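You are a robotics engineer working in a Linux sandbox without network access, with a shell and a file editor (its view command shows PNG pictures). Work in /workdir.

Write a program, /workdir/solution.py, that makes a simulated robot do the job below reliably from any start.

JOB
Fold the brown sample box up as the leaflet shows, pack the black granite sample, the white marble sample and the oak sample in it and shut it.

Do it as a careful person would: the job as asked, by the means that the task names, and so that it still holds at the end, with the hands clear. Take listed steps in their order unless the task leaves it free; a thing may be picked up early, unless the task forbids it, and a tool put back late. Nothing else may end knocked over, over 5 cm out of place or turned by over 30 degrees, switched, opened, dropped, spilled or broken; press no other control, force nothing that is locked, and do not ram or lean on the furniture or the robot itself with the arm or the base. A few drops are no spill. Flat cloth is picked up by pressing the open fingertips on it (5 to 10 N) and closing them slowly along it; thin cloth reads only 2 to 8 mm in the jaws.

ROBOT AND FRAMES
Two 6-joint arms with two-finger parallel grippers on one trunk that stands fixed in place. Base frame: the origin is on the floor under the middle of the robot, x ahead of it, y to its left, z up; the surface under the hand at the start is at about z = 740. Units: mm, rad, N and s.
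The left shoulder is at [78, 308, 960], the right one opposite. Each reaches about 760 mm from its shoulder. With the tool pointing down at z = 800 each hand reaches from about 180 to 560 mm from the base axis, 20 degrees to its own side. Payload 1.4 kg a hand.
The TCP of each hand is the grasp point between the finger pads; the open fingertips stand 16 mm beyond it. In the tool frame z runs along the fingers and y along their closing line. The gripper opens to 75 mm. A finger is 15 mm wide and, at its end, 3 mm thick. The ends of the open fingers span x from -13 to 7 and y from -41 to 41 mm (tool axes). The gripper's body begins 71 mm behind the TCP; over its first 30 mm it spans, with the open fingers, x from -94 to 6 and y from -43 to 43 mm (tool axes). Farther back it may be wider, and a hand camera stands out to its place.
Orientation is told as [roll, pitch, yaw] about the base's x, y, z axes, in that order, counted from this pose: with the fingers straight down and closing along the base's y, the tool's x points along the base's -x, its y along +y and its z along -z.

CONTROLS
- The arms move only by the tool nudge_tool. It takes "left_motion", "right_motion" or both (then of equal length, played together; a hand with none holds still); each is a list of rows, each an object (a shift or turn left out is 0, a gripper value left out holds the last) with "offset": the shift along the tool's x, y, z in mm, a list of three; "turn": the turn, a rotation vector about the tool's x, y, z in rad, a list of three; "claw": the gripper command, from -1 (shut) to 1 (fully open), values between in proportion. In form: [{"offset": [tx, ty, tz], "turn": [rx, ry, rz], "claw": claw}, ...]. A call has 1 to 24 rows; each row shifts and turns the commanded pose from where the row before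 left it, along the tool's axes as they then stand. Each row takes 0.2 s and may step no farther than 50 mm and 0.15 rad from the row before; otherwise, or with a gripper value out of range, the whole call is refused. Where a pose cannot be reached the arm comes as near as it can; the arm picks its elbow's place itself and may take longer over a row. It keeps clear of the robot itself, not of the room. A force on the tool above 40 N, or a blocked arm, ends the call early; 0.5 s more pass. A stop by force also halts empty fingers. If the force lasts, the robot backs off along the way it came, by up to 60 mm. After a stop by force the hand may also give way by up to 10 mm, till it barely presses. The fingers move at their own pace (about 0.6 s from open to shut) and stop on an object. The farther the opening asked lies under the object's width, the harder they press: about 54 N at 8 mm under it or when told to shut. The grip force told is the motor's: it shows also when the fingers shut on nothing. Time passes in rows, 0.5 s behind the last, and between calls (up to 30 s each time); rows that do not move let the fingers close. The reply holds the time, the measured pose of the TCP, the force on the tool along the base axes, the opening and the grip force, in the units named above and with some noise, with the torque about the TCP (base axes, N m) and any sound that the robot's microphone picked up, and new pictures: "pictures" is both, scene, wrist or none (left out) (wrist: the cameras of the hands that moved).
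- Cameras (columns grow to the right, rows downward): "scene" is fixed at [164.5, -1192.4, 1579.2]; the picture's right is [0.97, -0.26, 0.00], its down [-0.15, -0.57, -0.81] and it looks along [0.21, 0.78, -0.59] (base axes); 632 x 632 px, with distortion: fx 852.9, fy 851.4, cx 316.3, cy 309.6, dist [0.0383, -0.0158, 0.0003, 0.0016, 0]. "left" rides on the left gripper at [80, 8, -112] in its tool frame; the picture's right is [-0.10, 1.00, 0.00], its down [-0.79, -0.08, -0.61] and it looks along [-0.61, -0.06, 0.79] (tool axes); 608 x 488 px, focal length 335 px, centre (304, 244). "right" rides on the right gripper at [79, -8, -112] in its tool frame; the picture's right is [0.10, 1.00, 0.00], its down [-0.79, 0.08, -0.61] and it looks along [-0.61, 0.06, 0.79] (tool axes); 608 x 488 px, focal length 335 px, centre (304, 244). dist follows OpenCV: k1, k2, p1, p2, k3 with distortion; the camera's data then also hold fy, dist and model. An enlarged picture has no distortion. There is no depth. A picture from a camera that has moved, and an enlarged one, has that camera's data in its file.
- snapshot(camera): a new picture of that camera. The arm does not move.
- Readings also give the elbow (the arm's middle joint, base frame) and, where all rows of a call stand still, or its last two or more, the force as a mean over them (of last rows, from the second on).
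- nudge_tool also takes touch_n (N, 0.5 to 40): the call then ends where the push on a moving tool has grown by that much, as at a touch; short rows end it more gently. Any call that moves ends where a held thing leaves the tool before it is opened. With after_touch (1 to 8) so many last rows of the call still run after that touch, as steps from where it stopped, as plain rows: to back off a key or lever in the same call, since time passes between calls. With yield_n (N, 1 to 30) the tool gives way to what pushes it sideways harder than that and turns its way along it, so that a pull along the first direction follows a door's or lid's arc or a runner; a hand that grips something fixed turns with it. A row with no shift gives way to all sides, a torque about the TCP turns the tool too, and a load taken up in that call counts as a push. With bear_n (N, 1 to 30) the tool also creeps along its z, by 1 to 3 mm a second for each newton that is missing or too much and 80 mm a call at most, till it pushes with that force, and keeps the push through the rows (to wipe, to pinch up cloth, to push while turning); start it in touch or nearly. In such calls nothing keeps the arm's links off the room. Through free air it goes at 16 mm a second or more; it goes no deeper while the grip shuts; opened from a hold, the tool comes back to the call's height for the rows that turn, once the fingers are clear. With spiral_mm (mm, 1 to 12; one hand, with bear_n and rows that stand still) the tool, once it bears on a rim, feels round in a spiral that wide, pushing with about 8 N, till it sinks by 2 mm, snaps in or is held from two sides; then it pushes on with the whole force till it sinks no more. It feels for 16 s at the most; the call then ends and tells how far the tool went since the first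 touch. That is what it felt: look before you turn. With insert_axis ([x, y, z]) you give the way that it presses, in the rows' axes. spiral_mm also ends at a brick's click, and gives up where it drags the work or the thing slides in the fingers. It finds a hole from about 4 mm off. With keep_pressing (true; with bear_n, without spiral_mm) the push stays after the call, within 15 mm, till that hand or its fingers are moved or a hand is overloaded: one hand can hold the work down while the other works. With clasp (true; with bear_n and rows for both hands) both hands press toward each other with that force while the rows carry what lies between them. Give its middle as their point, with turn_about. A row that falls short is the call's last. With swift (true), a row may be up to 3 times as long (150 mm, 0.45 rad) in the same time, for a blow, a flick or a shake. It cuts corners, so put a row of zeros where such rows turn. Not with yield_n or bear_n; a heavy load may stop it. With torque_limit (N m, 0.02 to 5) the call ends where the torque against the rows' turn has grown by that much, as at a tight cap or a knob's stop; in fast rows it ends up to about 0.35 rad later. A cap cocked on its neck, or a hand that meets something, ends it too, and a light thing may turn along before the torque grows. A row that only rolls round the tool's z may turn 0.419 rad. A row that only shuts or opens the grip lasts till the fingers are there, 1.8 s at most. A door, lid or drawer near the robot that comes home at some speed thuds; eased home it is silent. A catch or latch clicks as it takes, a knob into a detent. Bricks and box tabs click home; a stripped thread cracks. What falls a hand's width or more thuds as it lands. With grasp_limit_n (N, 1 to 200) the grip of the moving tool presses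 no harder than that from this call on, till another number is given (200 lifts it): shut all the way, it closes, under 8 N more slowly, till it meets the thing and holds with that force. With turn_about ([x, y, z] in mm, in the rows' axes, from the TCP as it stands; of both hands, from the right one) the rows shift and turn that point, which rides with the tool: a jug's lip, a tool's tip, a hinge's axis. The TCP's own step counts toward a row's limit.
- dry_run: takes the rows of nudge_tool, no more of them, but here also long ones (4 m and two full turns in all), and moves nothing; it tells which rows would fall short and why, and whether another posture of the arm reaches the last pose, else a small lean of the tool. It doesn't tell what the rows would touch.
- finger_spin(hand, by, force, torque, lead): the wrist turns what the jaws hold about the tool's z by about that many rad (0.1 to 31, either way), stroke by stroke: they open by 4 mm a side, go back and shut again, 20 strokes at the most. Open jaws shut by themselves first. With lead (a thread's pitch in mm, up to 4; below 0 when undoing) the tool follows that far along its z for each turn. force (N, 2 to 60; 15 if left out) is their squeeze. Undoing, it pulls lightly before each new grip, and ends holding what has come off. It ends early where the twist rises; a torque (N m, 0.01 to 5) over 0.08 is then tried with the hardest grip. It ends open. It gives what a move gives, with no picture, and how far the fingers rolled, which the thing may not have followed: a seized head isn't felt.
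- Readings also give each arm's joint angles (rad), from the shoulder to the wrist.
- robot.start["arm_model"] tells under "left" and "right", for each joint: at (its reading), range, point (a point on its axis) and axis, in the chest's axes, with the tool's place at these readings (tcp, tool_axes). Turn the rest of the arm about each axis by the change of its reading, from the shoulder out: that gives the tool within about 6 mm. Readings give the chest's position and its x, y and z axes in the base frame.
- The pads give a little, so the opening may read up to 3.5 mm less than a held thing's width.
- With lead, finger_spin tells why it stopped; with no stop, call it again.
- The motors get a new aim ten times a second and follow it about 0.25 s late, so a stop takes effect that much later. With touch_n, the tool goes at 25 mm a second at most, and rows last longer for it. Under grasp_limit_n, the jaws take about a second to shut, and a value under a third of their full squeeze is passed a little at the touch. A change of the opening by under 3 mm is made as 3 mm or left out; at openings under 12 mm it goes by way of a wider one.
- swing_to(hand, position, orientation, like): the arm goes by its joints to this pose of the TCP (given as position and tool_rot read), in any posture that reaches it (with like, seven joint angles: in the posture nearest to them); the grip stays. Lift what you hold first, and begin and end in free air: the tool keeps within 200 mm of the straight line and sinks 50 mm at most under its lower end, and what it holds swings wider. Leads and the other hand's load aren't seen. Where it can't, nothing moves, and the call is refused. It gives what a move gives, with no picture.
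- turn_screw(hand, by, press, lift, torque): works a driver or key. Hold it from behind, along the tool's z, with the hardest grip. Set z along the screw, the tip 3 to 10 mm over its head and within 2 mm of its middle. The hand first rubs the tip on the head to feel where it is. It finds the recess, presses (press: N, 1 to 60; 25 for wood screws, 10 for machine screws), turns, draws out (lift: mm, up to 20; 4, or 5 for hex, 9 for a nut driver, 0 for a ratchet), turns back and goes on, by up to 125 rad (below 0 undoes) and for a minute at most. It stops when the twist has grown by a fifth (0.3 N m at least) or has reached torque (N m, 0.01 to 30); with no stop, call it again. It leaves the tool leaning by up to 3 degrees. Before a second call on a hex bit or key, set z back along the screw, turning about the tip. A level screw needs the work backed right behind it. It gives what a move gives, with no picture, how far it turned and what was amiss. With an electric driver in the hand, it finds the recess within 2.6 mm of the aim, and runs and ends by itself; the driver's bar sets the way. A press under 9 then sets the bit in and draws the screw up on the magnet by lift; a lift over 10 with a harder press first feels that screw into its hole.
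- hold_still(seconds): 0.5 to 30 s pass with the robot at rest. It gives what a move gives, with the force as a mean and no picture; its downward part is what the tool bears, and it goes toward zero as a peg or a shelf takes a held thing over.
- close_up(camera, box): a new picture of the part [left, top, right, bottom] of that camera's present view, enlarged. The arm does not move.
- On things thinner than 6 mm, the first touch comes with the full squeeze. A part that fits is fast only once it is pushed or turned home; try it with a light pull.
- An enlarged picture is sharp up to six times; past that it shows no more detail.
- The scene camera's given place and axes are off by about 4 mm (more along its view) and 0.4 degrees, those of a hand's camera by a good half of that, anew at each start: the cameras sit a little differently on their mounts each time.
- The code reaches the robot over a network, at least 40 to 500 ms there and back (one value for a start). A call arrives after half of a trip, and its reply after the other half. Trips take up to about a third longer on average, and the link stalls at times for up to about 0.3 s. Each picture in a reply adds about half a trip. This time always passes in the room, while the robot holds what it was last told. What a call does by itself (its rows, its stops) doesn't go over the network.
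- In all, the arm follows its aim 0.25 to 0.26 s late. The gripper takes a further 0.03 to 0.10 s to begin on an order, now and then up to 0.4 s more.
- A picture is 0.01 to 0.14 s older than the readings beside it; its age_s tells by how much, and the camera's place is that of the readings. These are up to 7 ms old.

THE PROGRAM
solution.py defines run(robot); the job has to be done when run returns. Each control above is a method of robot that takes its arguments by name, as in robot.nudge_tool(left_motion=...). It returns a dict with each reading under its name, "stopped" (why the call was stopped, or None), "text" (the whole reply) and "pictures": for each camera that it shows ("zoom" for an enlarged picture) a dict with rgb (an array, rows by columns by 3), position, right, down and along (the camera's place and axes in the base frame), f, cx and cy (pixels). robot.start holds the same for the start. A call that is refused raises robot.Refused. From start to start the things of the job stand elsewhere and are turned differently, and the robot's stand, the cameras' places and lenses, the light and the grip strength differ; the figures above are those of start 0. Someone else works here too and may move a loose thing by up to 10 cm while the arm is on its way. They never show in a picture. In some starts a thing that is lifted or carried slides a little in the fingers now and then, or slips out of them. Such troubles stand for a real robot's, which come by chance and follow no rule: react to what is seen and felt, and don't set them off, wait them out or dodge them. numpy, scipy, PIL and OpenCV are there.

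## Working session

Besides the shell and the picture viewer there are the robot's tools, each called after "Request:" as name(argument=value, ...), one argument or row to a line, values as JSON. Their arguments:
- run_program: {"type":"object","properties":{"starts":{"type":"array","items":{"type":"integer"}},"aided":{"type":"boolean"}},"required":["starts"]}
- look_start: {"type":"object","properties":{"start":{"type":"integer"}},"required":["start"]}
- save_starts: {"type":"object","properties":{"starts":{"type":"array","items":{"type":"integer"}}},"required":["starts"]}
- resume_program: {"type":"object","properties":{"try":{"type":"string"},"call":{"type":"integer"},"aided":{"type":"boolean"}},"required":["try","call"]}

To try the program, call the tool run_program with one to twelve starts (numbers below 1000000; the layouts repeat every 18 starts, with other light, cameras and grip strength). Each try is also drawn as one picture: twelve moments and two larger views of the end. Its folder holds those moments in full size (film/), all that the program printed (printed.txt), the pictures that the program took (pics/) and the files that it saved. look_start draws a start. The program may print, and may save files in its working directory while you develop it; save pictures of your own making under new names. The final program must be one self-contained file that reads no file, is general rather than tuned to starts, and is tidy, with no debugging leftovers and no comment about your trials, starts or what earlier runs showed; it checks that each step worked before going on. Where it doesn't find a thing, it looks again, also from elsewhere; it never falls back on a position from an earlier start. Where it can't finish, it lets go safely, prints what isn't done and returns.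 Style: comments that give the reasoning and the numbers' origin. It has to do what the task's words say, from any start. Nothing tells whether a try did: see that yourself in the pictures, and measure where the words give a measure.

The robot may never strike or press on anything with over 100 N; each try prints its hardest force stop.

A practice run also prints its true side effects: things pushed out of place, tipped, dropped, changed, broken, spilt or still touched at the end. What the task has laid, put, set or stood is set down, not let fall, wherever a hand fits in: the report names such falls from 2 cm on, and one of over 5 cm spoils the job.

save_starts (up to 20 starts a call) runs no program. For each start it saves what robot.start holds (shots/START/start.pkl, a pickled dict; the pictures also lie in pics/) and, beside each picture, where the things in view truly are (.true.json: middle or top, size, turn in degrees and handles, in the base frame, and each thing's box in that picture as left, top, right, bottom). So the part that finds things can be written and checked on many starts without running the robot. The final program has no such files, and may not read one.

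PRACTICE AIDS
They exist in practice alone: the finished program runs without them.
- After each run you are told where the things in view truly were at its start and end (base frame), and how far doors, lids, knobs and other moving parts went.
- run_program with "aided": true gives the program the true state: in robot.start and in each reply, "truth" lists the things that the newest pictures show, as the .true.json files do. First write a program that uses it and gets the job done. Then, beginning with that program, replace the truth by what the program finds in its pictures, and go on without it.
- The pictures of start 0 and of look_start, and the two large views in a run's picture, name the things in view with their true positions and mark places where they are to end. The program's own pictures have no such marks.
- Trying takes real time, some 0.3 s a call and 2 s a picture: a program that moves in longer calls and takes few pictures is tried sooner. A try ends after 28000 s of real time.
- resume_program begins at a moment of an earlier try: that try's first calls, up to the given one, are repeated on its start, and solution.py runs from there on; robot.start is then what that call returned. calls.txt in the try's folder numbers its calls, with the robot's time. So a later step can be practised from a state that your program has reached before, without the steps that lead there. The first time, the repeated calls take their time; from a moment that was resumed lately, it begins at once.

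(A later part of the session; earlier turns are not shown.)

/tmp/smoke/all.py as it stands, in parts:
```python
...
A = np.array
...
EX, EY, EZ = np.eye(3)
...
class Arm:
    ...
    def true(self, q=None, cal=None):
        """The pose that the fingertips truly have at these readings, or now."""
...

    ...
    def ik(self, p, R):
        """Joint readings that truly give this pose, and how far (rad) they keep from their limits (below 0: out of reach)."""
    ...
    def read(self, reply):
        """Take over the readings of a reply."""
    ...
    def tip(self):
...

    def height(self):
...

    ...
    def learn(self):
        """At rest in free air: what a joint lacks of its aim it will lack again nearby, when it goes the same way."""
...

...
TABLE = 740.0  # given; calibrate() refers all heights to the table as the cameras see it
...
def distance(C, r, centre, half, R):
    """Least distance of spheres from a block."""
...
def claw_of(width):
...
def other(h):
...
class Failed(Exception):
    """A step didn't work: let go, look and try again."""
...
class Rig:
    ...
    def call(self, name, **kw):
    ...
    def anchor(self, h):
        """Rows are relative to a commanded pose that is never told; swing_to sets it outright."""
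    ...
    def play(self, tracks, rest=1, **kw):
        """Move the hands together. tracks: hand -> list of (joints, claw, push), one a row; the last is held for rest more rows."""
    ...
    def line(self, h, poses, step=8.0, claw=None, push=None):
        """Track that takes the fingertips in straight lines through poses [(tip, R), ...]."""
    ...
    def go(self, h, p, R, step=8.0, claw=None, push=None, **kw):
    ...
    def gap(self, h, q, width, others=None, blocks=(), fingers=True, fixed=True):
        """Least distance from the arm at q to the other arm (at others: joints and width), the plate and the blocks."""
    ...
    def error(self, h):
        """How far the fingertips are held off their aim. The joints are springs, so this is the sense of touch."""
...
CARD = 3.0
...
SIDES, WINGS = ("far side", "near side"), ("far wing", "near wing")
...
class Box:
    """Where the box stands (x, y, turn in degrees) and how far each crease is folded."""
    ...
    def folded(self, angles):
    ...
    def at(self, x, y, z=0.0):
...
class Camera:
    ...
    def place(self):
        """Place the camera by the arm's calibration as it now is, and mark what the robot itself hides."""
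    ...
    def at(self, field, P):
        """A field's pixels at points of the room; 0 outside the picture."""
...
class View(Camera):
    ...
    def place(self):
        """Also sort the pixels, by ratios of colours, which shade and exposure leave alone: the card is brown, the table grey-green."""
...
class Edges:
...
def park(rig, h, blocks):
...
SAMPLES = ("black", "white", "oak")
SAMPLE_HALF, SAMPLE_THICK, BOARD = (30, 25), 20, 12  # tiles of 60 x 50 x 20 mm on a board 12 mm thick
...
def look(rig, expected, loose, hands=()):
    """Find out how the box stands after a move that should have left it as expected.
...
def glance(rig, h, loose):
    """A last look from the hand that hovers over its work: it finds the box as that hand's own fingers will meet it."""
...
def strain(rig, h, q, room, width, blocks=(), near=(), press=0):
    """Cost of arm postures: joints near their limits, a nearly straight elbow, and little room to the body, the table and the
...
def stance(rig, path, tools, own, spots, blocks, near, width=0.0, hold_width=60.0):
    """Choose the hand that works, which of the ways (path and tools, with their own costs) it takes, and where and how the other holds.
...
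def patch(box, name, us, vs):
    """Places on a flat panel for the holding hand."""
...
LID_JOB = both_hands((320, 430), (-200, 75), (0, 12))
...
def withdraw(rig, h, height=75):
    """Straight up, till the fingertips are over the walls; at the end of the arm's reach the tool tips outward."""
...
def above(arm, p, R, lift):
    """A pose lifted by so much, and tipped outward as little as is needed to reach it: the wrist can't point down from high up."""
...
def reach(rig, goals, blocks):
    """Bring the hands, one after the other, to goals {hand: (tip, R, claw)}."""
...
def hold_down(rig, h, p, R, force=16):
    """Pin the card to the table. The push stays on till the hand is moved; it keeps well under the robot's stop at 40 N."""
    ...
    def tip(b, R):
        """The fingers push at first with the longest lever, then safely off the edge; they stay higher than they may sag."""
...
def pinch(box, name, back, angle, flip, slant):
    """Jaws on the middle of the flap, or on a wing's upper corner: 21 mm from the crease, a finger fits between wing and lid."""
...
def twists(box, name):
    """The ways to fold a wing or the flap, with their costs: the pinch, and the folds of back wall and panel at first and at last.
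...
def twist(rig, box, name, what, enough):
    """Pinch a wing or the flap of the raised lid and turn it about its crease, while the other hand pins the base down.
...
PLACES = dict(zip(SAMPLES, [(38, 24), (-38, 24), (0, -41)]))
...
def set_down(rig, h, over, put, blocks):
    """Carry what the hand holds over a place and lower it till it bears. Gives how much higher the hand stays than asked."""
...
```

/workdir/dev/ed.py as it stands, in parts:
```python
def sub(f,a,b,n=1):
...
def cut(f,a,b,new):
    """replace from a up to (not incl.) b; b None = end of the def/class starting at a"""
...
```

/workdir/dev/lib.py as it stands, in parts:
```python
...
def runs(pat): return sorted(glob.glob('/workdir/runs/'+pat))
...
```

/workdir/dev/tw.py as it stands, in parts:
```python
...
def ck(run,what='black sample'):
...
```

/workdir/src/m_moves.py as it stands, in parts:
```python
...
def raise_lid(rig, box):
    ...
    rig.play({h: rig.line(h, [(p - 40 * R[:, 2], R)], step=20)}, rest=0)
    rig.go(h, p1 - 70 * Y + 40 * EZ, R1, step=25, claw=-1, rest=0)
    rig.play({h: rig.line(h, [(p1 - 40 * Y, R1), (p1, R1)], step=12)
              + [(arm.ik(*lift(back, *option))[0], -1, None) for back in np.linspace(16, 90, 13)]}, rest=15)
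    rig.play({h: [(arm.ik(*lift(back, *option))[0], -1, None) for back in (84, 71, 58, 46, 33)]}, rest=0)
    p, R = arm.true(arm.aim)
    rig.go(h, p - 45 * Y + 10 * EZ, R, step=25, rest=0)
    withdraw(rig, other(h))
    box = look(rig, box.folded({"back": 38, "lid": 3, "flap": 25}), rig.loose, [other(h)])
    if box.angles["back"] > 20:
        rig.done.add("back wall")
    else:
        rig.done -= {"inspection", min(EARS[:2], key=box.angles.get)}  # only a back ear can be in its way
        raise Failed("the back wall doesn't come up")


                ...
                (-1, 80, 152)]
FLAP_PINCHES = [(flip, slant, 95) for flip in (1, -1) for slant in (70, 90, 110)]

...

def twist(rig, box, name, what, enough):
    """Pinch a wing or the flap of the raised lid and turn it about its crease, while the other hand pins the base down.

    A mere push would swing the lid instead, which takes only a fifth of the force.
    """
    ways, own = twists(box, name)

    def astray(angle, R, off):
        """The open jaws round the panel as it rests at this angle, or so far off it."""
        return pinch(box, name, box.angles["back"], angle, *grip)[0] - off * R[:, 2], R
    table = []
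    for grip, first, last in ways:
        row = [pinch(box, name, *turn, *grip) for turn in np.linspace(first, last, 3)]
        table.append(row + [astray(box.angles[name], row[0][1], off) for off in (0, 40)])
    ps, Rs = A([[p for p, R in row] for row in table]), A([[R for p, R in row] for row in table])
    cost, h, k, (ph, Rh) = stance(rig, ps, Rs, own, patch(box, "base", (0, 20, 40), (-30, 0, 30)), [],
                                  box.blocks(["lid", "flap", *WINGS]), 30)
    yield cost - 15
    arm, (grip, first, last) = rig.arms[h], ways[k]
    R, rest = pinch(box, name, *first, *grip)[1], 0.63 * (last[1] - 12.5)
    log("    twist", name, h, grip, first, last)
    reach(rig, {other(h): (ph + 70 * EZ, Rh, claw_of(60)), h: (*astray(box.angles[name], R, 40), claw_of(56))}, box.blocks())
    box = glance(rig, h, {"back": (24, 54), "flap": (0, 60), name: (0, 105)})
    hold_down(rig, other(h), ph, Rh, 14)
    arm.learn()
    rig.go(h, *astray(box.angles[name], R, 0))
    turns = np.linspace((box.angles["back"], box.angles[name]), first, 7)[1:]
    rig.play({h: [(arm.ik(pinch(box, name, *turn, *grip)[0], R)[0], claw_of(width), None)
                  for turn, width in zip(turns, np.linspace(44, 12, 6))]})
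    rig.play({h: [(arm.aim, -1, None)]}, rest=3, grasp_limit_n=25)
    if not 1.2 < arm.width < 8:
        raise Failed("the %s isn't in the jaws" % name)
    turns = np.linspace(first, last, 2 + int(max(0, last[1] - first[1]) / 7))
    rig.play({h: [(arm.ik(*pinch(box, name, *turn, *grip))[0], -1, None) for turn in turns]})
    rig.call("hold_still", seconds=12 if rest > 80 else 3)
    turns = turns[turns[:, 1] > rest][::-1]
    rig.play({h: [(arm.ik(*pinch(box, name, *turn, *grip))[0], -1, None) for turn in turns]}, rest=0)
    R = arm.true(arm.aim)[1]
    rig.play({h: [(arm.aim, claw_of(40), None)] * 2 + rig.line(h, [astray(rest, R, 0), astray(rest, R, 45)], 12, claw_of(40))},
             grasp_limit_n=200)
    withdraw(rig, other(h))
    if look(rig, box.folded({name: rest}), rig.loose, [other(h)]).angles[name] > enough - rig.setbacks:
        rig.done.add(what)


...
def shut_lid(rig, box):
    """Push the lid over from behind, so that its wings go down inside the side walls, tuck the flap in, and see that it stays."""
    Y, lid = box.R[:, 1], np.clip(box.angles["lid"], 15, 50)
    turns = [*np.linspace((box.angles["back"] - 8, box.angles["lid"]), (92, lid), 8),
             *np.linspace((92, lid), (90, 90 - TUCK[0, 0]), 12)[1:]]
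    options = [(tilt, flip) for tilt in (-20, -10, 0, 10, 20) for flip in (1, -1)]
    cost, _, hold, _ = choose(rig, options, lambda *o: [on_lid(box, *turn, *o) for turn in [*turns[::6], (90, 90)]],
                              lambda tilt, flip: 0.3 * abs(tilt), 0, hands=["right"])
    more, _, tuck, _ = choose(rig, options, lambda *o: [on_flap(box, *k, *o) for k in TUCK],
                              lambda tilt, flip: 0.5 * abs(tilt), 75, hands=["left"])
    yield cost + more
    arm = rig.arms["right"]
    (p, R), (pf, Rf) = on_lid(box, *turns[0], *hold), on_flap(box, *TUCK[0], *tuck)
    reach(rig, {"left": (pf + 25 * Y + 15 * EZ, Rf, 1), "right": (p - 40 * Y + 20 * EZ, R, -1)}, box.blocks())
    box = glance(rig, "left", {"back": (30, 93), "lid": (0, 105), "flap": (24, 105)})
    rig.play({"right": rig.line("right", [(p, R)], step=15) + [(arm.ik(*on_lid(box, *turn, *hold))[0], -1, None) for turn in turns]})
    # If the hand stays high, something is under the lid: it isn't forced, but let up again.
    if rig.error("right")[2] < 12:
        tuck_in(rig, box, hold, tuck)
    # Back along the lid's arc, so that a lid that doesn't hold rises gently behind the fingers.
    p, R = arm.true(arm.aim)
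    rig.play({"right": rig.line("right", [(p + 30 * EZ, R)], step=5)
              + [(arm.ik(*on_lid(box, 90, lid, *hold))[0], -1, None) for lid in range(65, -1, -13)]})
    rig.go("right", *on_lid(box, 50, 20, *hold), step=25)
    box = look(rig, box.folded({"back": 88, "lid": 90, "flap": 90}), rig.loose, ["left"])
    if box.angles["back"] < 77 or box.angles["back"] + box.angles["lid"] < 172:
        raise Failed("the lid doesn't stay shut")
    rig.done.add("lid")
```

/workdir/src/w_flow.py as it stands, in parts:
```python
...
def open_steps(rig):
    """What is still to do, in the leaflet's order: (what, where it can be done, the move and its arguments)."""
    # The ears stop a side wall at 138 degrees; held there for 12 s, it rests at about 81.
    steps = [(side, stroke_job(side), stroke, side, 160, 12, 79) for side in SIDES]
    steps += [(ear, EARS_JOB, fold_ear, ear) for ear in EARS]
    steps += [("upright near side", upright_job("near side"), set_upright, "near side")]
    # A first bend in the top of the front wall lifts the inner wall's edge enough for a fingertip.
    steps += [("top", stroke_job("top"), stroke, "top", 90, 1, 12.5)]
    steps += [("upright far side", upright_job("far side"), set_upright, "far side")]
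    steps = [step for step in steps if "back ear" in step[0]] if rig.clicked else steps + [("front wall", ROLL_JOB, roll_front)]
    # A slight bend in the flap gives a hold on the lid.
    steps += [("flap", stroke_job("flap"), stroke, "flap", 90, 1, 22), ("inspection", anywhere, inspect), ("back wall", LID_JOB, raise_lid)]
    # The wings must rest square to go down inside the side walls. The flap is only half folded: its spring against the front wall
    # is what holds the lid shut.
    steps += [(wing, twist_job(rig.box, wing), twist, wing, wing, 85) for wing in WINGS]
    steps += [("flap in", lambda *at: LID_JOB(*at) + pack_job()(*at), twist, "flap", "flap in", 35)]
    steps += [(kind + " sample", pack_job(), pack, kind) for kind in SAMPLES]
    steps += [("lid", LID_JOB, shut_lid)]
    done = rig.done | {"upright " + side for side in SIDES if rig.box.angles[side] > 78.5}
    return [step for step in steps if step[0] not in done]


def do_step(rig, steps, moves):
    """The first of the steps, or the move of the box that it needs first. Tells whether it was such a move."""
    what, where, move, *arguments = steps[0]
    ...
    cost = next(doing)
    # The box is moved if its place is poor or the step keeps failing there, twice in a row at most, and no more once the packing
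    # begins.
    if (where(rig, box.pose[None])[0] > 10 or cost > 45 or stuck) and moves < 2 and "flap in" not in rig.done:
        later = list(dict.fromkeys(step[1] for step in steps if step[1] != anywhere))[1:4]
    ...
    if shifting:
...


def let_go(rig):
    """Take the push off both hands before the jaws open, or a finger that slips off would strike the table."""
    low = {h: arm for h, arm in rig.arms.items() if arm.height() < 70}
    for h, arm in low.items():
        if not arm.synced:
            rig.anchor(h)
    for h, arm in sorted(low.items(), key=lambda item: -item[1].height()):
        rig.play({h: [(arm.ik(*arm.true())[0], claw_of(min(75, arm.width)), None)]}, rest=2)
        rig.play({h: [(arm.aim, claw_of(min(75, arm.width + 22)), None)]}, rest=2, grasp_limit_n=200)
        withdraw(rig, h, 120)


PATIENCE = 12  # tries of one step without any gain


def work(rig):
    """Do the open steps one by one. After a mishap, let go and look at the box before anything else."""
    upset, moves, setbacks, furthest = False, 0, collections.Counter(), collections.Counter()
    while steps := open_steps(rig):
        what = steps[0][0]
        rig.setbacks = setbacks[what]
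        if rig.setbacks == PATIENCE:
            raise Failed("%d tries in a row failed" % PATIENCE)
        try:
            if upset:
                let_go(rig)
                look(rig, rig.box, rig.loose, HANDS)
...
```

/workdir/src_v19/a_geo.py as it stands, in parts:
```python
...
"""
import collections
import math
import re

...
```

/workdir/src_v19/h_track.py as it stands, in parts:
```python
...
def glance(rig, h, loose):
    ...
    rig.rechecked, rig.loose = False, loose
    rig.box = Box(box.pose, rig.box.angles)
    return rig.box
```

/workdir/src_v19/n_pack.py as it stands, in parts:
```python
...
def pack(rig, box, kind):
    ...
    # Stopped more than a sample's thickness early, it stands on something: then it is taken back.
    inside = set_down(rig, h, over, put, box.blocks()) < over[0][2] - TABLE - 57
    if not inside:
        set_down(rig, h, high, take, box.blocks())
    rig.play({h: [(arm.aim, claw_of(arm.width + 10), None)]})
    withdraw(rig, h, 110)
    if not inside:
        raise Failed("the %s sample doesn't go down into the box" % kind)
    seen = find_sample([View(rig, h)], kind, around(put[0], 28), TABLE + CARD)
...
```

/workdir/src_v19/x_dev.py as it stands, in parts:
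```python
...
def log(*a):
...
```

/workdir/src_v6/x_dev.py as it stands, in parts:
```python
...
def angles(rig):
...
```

View /workdir/dev/a.png

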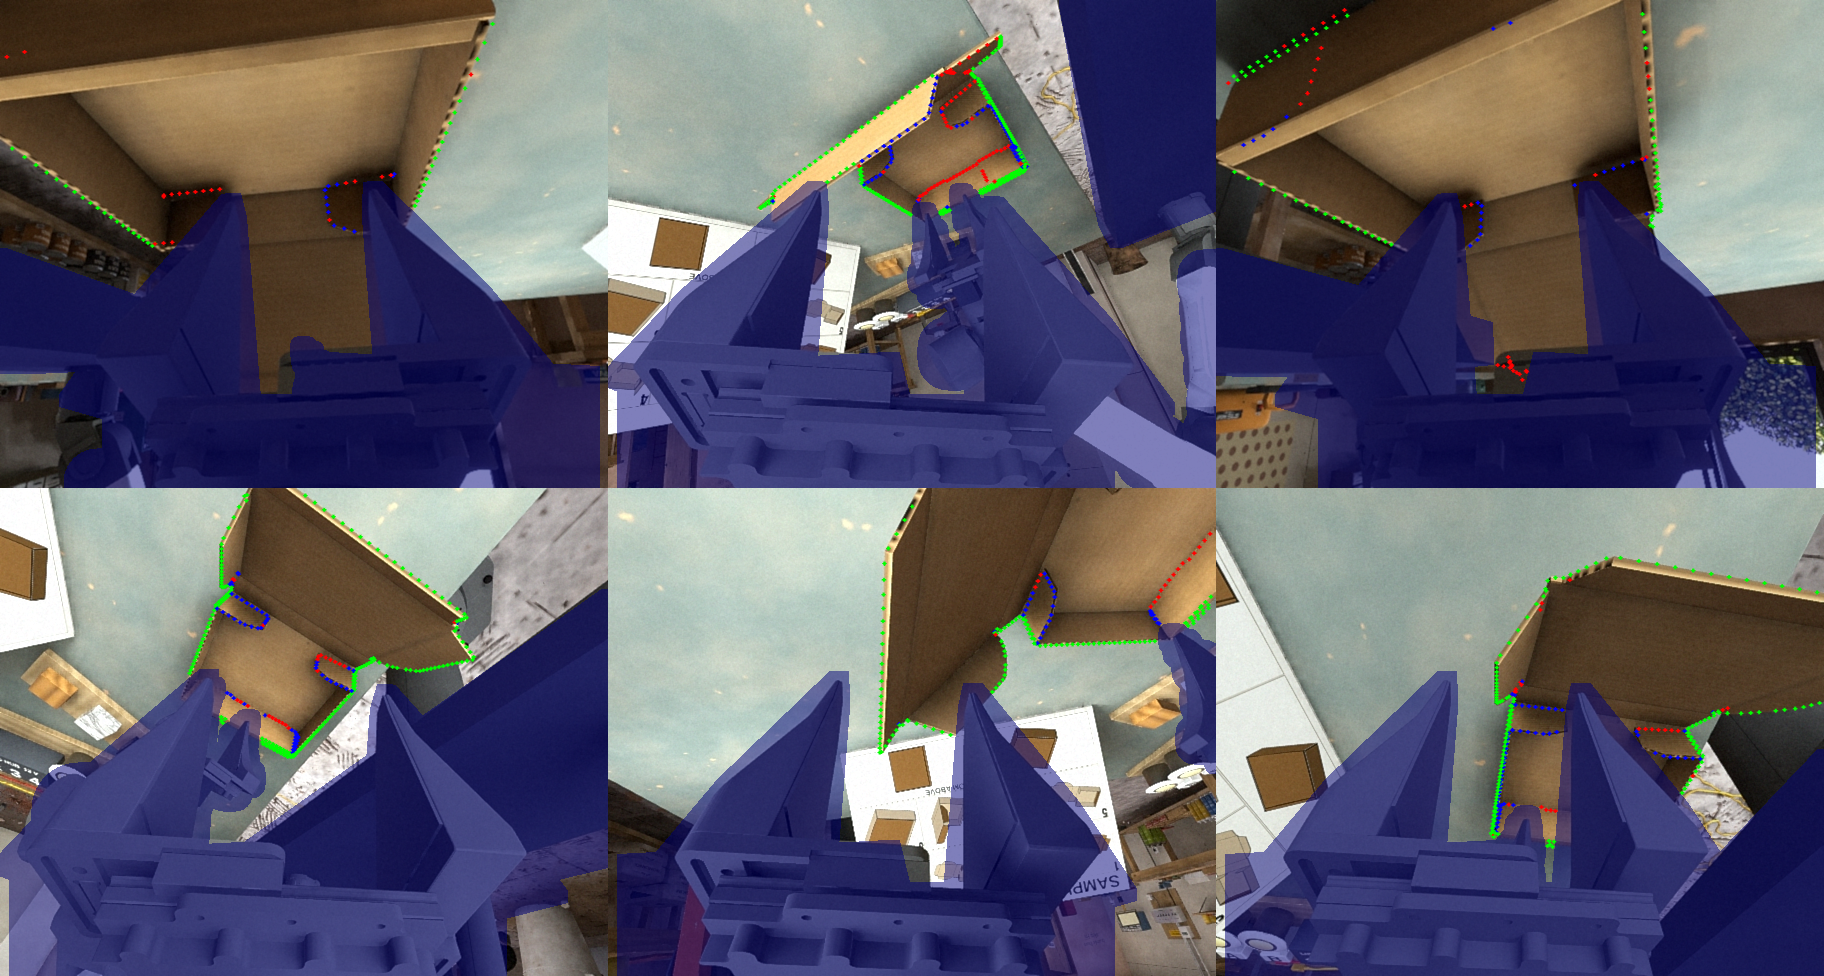

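```bash
cd /workdir && cat > /tmp/ed2.py <<'E'
exec(open('/workdir/dev/ed.py').read())
sub('a','import collections\n','import collections\nimport contextlib\n')
sub('h','''    rig.box = Box(box.pose, rig.box.angles)
''','''    rig.box = Box(box.pose, rig.box.angles | {name: box.angles[name] for name in ("back", "lid") if "back wall" in rig.done})
''')
sub('m','''"lid": 3, "flap": 25}), rig.loose, [other(h)])''','''"lid": 3, "flap": 28}), rig.loose)''')
sub('m','(flip, slant, 95)','(flip, slant, 88)')
cut('m','def twist(rig, box, name, what, enough):',None,'''def twist(rig, box, name, what, enough):
    """Pinch a wing or the flap of the raised lid and turn it about its crease, while the other hand pins the box down.

    A mere push would swing the lid instead, as its lever is five times as long. The step is done once the panel rests at enough.
    """
    ways, own = twists(box, name)

    def resting(angle, R, off):
        """The open jaws round the panel as it rests at this angle, or so far off it."""
        return pinch(box, name, box.angles["back"], angle, *grip)[0] - off * R[:, 2], R

    def turning(turns):
        return {h: [(arm.ik(*pinch(box, name, *turn, *grip))[0], -1, None) for turn in turns]}
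    table = []
    for grip, first, last in ways:
        row = [pinch(box, name, *turn, *grip) for turn in np.linspace(first, last, 3)]
        table.append(row + [resting(box.angles[name], row[0][1], off) for off in (0, 40)])
    ps, Rs = A([[p for p, R in row] for row in table]), A([[R for p, R in row] for row in table])
    # Once the samples cover the floor, the other hand presses on one of them.
    tops = [box.at(*PLACES[kind], CARD + SAMPLE_THICK) for kind in SAMPLES if kind + " sample" in rig.done]
    spots, span = (A(tops), 24) if tops else (patch(box, "base", (-25, 10, 45), (-55, -28, 0, 28, 55)), 56)
    cost, h, k, (ph, Rh) = stance(rig, ps, Rs, own, spots, [], box.blocks(["lid", "flap", *WINGS]), 30, span)
    yield cost - 15
    arm, (grip, first, last) = rig.arms[h], ways[k]
    R, rest = pinch(box, name, *first, *grip)[1], 0.63 * (last[1] - 12.5)
    log("    twist", name, h, grip, first, last)
    reach(rig, {other(h): (ph + 70 * EZ, Rh, claw_of(span)), h: (*resting(box.angles[name], R, 40), claw_of(56))}, box.blocks())
    box = glance(rig, h, {"back": (24, 54), "lid": (0, box.angles["lid"] + 15), "flap": (0, 66), name: (0, 105)})
    hold_down(rig, other(h), ph, Rh, 14)
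    arm.learn()
    rig.go(h, *resting(box.angles[name], R, 0))
    turns = np.linspace((box.angles["back"], box.angles[name]), first, 7)[1:]
    rig.play({h: [(arm.ik(pinch(box, name, *turn, *grip)[0], R)[0], claw_of(width), None)
                  for turn, width in zip(turns, np.linspace(44, 12, 6))]})
    # A crease takes about 0.1 N m and the pads have 17 mm of the wing, so they need 6 N; twice that where a finger meets the flap.
    rig.play({h: [(arm.aim, -1, None)]}, rest=3, grasp_limit_n=22)
    if not 1 < arm.width < 8:
        raise Failed("the %s isn't in the jaws" % name)
    turns = np.linspace(first, last, 2 + int(max(0, last[1] - first[1]) / 7))
    rig.play(turning(turns))
    rig.call("hold_still", seconds=12 if rest > 80 else 3)
    rig.play(turning(turns[turns[:, 1] > rest][::-1]), rest=0)
    R = arm.true(arm.aim)[1]
    rig.play({h: [(arm.aim, claw_of(40), None)] * 2 + rig.line(h, [resting(rest, R, 0), resting(rest, R, 45)], 12, claw_of(40))},
             rest=2, grasp_limit_n=200)
    withdraw(rig, other(h))
    if look(rig, box.folded({name: rest}), rig.loose, [h]).angles[name] > enough - rig.setbacks:
        rig.done.add(what)
''')
sub('m','''    # If the hand stays high, something is under the lid: it isn't forced, but let up again.
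    if rig.error("right")[2] < 12:
''','''    # If the hand stays high, a wing stands on a side wall: the lid isn't forced, but let up again.
    propped = rig.error("right")[2] > 12
    if propped:
        rig.loose |= dict.fromkeys(WINGS, (45, 105))
    else:
''')
sub('m','''        raise Failed("the lid doesn't stay shut")''','''        if propped:
            rig.done.discard(min(WINGS, key=box.angles.get))
        raise Failed("the lid doesn't stay shut")''')
cut('w','def let_go(rig):',None,'''def let_go(rig):
    """Take the push off a hand before its jaws open, or a finger that slips off would strike the table; then draw it back.

    The robot's guard cuts short even a standstill of a hand that is too near the other one. So the higher hand goes first and
    makes room, and only a failure to draw back counts.
    """
    blocks = rig.box.blocks() if rig.box else []
    for h, arm in rig.arms.items():
        if not arm.synced:
            rig.anchor(h)
    for h, arm in sorted(rig.arms.items(), key=lambda item: -item[1].height()):
        busy = arm.height() < 70 or arm.grip > 5 and 1 < arm.width < 8 or any(distance(arm.tip()[None], 0, *part) < 20 for part in blocks)
        if busy:
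            with contextlib.suppress(Failed):
                rig.play({h: [(arm.ik(*arm.true())[0], claw_of(min(75, arm.width)), None)]}, rest=2)
            with contextlib.suppress(Failed):
                rig.play({h: [(arm.aim, claw_of(min(75, arm.width + 22)), None)]}, rest=2, grasp_limit_n=200)
            p, R = arm.true(arm.aim)
            if arm.height() < 70:
                withdraw(rig, h, 120)
            else:
                rig.go(h, *above(arm, p - 45 * R[:, 2], R, 0))
        if rig.gap(h, arm.aim, arm.width, fixed=False) < 15:
            with contextlib.suppress(Failed):
                park(rig, h, blocks)
''')
sub('n','''    inside = set_down(rig, h, over, put, box.blocks()) < over[0][2] - TABLE - 57
''','''    try:
        inside = set_down(rig, h, over, put, box.blocks()) < over[0][2] - TABLE - 57
    except Failed:
        if arm.width < 40 or arm.height() < 28:
            raise
        inside = False
''')
sub('w','''    # The box is moved if its place is poor or the step keeps failing there, twice in a row at most, and no more once the packing
    # begins.''','''    # The box is moved if its place is poor or the step keeps failing there, twice in a row at most, but not for a sample's sake.''')
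sub('w','and "flap in" not in rig.done:','and move != pack:')
sub('w','''    steps += [("lid", LID_JOB, shut_lid)]''','''    # The full box is moved only if it has been pushed well off its place.
    steps += [("lid", lambda *at: np.maximum(0, LID_JOB(*at) - 35), shut_lid)]''')
E
python3 /tmp/ed2.py; grep -n "stopped\|force" runs/081_start131/calls.txt | head; cat runs/081_start131/printed.txt; sed -n 60,80p src/w_flow.py
```

```text
black sample: the move was cut short
The box is folded, packed and shut.
    steps += [("flap in", lambda *at: LID_JOB(*at) + pack_job()(*at), twist, "flap", "flap in", 35)]
    steps += [(kind + " sample", pack_job(), pack, kind) for kind in SAMPLES]
    # The full box is moved only if it has been pushed well off its place.
    steps += [("lid", lambda *at: np.maximum(0, LID_JOB(*at) - 35), shut_lid)]
    done = rig.done | {"upright " + side for side in SIDES if rig.box.angles[side] > 78.5}
    return [step for step in steps if step[0] not in done]


def do_step(rig, steps, moves):
    """The first of the steps, or the move of the box that it needs first. Tells whether it was such a move."""
    what, where, move, *arguments = steps[0]
    box, stuck = rig.box, rig.setbacks % 4 == 3 and not moves
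    doing, goal = move(rig, box, *arguments), box.pose
    cost = next(doing)
    # The box is moved if its place is poor or the step keeps failing there, twice in a row at most, but not for a sample's sake.
    if (where(rig, box.pose[None])[0] > 10 or cost > 45 or stuck) and moves < 2 and move != pack:
        later = list(dict.fromkeys(step[1] for step in steps if step[1] != anywhere))[1:4]
        goal = site(rig, box, where, lambda b: next(move(rig, b, *arguments)), later, max(box.angles.values()) > 65, stuck)
    shifting = (goal != box.pose).any()
    if shifting:
        doing = carry(rig, box, goal)
```

```bash
cd /workdir && python3 - <<'E'
exec(open('/workdir/dev/ed.py').read())
sub('m','''    box = look(rig, box.folded({"back": 88, "lid": 90, "flap": 90}), rig.loose, ["left"])''','''    box = look(rig, box if propped else box.folded({"back": 88, "lid": 90, "flap": 90}), rig.loose, ["left"])''')
E
tail -5 runs/081_start131/calls.txt | cut -c1-200; grep -h "!" runs/07[79]*/log.txt runs/080*/log.txt | grep -v "heard\|dry" | cut -c1-200 | head -40; cat dev/sm.sh; timeout 400 python3 dev/tw3.py '080_start11[1-5]'
```

```text
780 1400.7 s snapshot
781 1406.7 s dry_run
782 1409.9 s nudge_tool
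783 1410.0 s dry_run
784 1412.6 s nudge_tool
     694 t1328  r(-119,-280,200.3) e(5,-1,1) w74.5 g0 F-0  box(1,4,-0)^0 ! right hand out of reach, approached as far as the arm can: row 8 (row 8: the arm would meet the robot's body; 
     151 t291  r(-111,2,-0.3) e(-1,1,-0) w75.1 g0 F22  ! right hand out of reach, approached as far as the arm can: row 3 (row 3: the arm would meet the robot's body; 
     138 t270  r(-112,-1,0.5) e(-3,0,-9) w62.2 g14 F21  box(-3,1,0)^0 ! right hand out of reach, approached as far as the arm can: row 1 (row 1: the arm would meet the robot's body; 
     213 t414  r(-108,15,1.5) e(-4,1,2) w55.4 g1 F2  ! right hand out of reach, approached as far as the arm can: row 1 (row 1: the arm would meet the robot's body; 
     421 t909  r(86,-31,17.1) e(-4,-2,-4) w39.7 g0 F0 fs82 box(-7,-1,1)^0 ! right hand out of reach, approached as far as the arm can: row 1 (row 1: the arm can't take that pose from thi
     349 t658  l(-54,66,45.4) e(6,0,4) w45.4 g0 F19  ! left hand out of reach, approached as far as the arm can: row 10 (row 10: the arm would meet the robot's body;
     313 t582  r(86,-31,19.1) e(-4,-1,-2) w39.4 g0 F0 fs83 box(-6,-1,0)^0 ! right hand out of reach, approached as far as the arm can: row 1 (row 1: the arm can't take that pose from thi
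     422 t780  l(60,70,24.2) e(1,-5,1) w52.7 g0 F0 front86 top58 inner81 box(-1,-3,0)^0 ! left hand out of reach, approached as far as the arm can: row 1 (row 1: the arm can't take that pose from this
     420 t796  l(47,79,6.5) e(-13,13,-36) w45.1 g0 F3 front88 top63 inner97 fs88 ns88 ! stopped in row 13 (left hand): the force on the tool passed its limit at 60 N (the readings are from after the
     496 t934  l(60,77,101.4) e(0,-2,-19) w30.2 g0 F-3  ! left hand out of reach, approached as far as the arm can: row 7 (row 7: the arm would meet the other arm; shor
     409 t777  l(64,67,12.7) e(4,-3,-8) w30.2 g2 F-5 top35 inner115 ! left hand out of reach, approached as far as the arm can: row 3 (row 3: the arm would meet the other arm; shor
     148 t268  r(-110,15,1.4) e(0,0,2) w74.5 g0 F20  ! right hand out of reach, approached as far as the arm can: row 3 (row 3: the arm would meet the robot's body; 
     247 t510  l(122,134,2.0) e(45,94,-22) w0.0 g0 F0 ffe1 ! stopped in row 7 (left hand): the force on the tool passed its limit at 40 N (the readings are from after the 
     406 t803  r(-99,-204,1.7) e(0,1,1) w64.6 g0 F23  ! right hand out of reach, approached as far as the arm can: row 3 (row 3: the arm would meet the robot's body; 
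#!/bin/bash
# smoke several layouts, two at a time; show sites and dear choices
cd /workdir; export OMP_NUM_THREADS=1
echo $@ | tr ' ' '\n' | xargs -P2 -I{} python3 dev/smoke.py {} >/dev/null
for n in $@; do echo "== $n"; awk '/^STEP/{s=$2" "$3" "$4} /site|FAILED|Error|END/{print s":"$0} /stance|choose/{if($3>30)print s":"$0}' /tmp/smoke/$n/log.txt | sed 's/  */ /g; s/ call.*: / : /' | cut -c1-150; done
111 [323.9 -31.8  10.4]
   far wing  w  1 c  3 t1.2 right (1, -8) [51.6  0. ] [55.6 94. ]
   far wing  w  1 c 82 t1.2 -> [323.9  38.2   0.4] w  0 c  3 t10.5 right (1, 20) [39.6 68.3] [ 71.6 152. ]
   near wing w  0 c 21 t0.9 right (1, 20) [63.6 17. ] [ 39.6 152. ]
   flap      w  0 c  3 t1.2 right (-1, 110) [39.6 45. ] [39.6 88. ]
112 [361.5   6.6   0.9]
   far wing  w  0 c -1 t1.3 right (1, 0) [48.6  0. ] [ 52.6 110. ]
   far wing  w  1 c 11 t1.0 right (-1, 65) [36.6 95.4] [ 36.6 152. ]
   near wing w  3 c 10 t0.8 right (1, 20) [60.6 34. ] [ 36.6 152. ]
   flap      w  0 c -3 t1.0 right (-1, 110) [36.6 45. ] [36.6 88. ]
114 [ 355.1 -103.5   -1.1]
   far wing  w 25 c  1 t1.6 -> [ 395.1 -103.5   -1.1] w  3 c 11 t8.1 right (1, -8) [49.5  0. ] [53.5 94. ]
   far wing  w  1 c 85 t0.7 -> [ 395.1 -133.5  -23.6] w  0 c 11 t16.1 right (1, 45) [37.5 85.3] [ 53.5 152. ]
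   near wing w  0 c153 t0.8 -> [ 405.1 -103.5    3.9] w  0 c 28 t8.0 right (-1, 45) [61.5 34. ] [ 37.5 110. ]
   near wing w 25 c 26 t0.8 -> [ 395.1 -113.5   -1.1] w  0 c -6 t5.6 right (1, 20) [49.5 78.4] [ 53.5 152. ]
   flap      w506 c -6 t0.8 -> [ 355.1 -103.5   -3.6] w 39 c -6 t2.6 right (-1, 90) [37.5 28. ] [37.5 88. ]
115 [ 301.3 -110.1   -0.4]
   far wing  w  0 c  1 t1.2 right (1, -8) [38.2  0. ] [54.2 94. ]
   far wing  w  1 c 24 t0.7 right (-1, 65) [38.2 85.3] [ 38.2 152. ]
   near wing w485 c486 t1.1 -> [ 321.3 -150.1    9.6] w  0 c  5 t7.1 right (-1, 45) [38.2 17. ] [ 38.2 110. ]
   near wing w  1 c 25 t1.2 right (1, 20) [62.2 95.4] [ 54.2 152. ]
   flap      w505 c -7 t0.9 -> [ 311.3 -120.1    7.1] w 33 c -6 t3.5 right (-1, 90) [38.2 28. ] [38.2 88. ]
```

```bash
cd /workdir && cat > dev/tw4.py <<'E'
__name__='x'
exec(open('/workdir/dev/tw.py').read())
for r in ('111','114','124','108'):
    rig,n=ck(runs('080_start'+r)[0]); box=rig.box.folded({'far wing':52,'near wing':0,'flap':22}); arm=rig.arms['right']; name='far wing'; print(r,box.pose)
    for grip in ((-1,55),(-1,65),(-1,80)):
      for lead in (34,42):
        first,last=A([box.angles['back'],52+lead]),A([box.angles['back'],152])
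        row=[pinch(box,name,*t,*grip) for t in np.linspace(first,last,3)]; R=row[0][1]; p=pinch(box,name,first[0],52,*grip)[0]
        row+=[(p,R),(p-40*R[:,2],R)]
        q,room=arm.ik(A([p for p,R in row]),A([R for p,R in row]))
        print(grip,lead,np.degrees(room),strain(rig,'right',q,room,30),strain(rig,'right',q,room,30,(),box.blocks(['lid','flap',*WINGS])),np.degrees(q[-1]))
E
python3 dev/tw4.py
```

```text
111 [323.9 -31.8  10.4]
(-1, 55) 34 [16.4 46.5 30.6 15.4  6.5] [ 0.   0.   0.   0.  34.6] [ 0.   0.   0.   0.  34.6] [12.2 36.3 69.1 81.5 97.8 96.1]
(-1, 55) 42 [26.6 49.6 30.6 25.6 17.4] [0. 0. 0. 0. 0.] [0. 0. 0. 0. 0.] [12.4 28.9 80.8 70.6 98.1 90.6]
(-1, 65) 34 [13.3 41.8 22.9 12.4  3. ] [ 0.   0.   0.   0.  58.8] [ 0.   0.   0.   0.  58.8] [ 17.5  38.6  66.2  85.  107.2 101.8]
(-1, 65) 42 [22.6 45.1 22.9 23.4 15.5] [0. 0. 0. 0. 0.] [0. 0. 0. 0. 0.] [ 18.   29.9  79.9  72.5 108.2  96.5]
(-1, 80) 34 [ 6.1 34.6 14.6  5.3 -5.2] [ 37.6   0.    0.   42.7 356.4] [ 37.6   0.    0.   42.7 356.4] [ 24.7  45.   59.5  93.2 120.3 111.6]
(-1, 80) 42 [13.8 38.3 14.6 14.9  9.6] [ 0.   0.   0.   0.  13.2] [ 0.   0.   0.   0.  13.2] [ 25.8  34.7  76.3  78.4 122.6 106.8]
114 [ 355.1 -103.5   -1.1]
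(-1, 55) 34 [23.6 49.6 27.8 22.8 14.1] [0. 0. 0. 0. 0.] [0. 0. 0. 0. 0.] [-0.6 31.6 76.1 73.9 95.7 93.6]
(-1, 55) 42 [30.4 48.6 27.8 31.  24.2] [0. 0. 0. 0. 0.] [0. 0. 0. 0. 0.] [-0.6 24.6 86.7 63.8 95.9 88. ]
(-1, 65) 34 [19.6 44.8 19.7 20.3 11.2] [0.  0.  0.  0.  1.9] [0.  0.  0.  0.  1.9] [  4.8  33.5  74.1  76.8 105.2  99.6]
(-1, 65) 42 [25.2 44.5 19.7 26.  22.8] [0. 0. 0. 0. 0.] [0. 0. 0. 0. 0.] [  5.3  25.3  86.4  65.2 106.1  94.2]
(-1, 80) 34 [10.7 37.4 10.6 11.6  4.1] [ 5.6  0.   6.   0.  51.6] [ 5.6  0.   6.   0.  51.6] [ 12.5  39.2  69.1  83.9 118.3 109.8]
(-1, 80) 42 [16.  40.7 10.6 17.2 13.2] [0. 0. 6. 0. 0.] [0. 0. 6. 0. 0.] [ 13.5  29.8  83.8  70.4 120.5 104.8]
124 [337.4 -49.9   7.7]
(-1, 55) 34 [17.8 45.9 30.7 16.8  7.9] [ 0.   0.   0.   0.  24.9] [ 0.   0.   0.   0.  24.9] [  9.8  36.2  69.3  80.1 101.   97.1]
(-1, 55) 42 [26.8 49.  30.7 27.  18.8] [0. 0. 0. 0. 0.] [0. 0. 0. 0. 0.] [  9.9  28.8  81.   69.2 101.3  91.6]
(-1, 65) 34 [14.7 41.3 23.  13.8  4.4] [ 0.  0.  0.  0. 49.] [ 0.  0.  0.  0. 49.] [ 15.   38.5  66.5  83.6 110.4 102.9]
(-1, 65) 42 [21.7 44.6 23.  22.5 17. ] [0. 0. 0. 0. 0.] [0. 0. 0. 0. 0.] [ 15.5  29.8  80.2  71.  111.5  97.5]
(-1, 80) 34 [ 7.4 34.2 14.6  6.7 -3.8] [ 28.1   0.    0.   33.2 299. ] [ 28.1   0.    0.   33.2 299. ] [ 22.3  45.   59.8  91.8 123.6 112.9]
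(-1, 80) 42 [12.8 38.  14.6 13.9 10.1] [0.  0.  0.  0.  9.2] [0.  0.  0.  0.  9.2] [ 23.3  34.7  76.6  77.  125.9 107.9]
108 [368.6 -71.    0.1]
(-1, 55) 34 [18.  45.3 29.9 16.9  8. ] [ 0.   0.   0.   0.  24.1] [ 0.   0.   0.   0.  24.1] [ 4.6 36.4 69.  80.  98.6 96.8]
(-1, 55) 42 [26.7 48.4 29.9 27.1 18.8] [0. 0. 0. 0. 0.] [0. 0. 0. 0. 0.] [ 4.8 29.  80.7 69.2 99.1 91.5]
(-1, 65) 34 [14.3 40.5 22.6 13.4  4. ] [ 0.   0.   0.   0.  52.3] [ 0.   0.   0.   0.  52.3] [  9.8  39.1  65.4  84.  107.9 102.6]
(-1, 65) 42 [21.6 43.8 22.6 22.5 16.4] [0. 0. 0. 0. 0.] [0. 0. 0. 0. 0.] [ 10.4  30.4  79.2  71.6 109.2  97.5]
(-1, 80) 34 [ 6.3 32.9 14.9  5.6 -5.2] [ 35.9   0.    0.   41.2 355.8] [ 35.9   0.    0.   41.2 355.8] [ 17.   46.3  57.4  93.2 120.8 112.5]
(-1, 80) 42 [12.6 36.7 14.9 13.8  9.6] [ 0.   0.   0.   0.  12.8] [ 0.   0.   0.   0.  12.8] [ 18.1  35.8  74.6  78.4 123.4 107.8]
```

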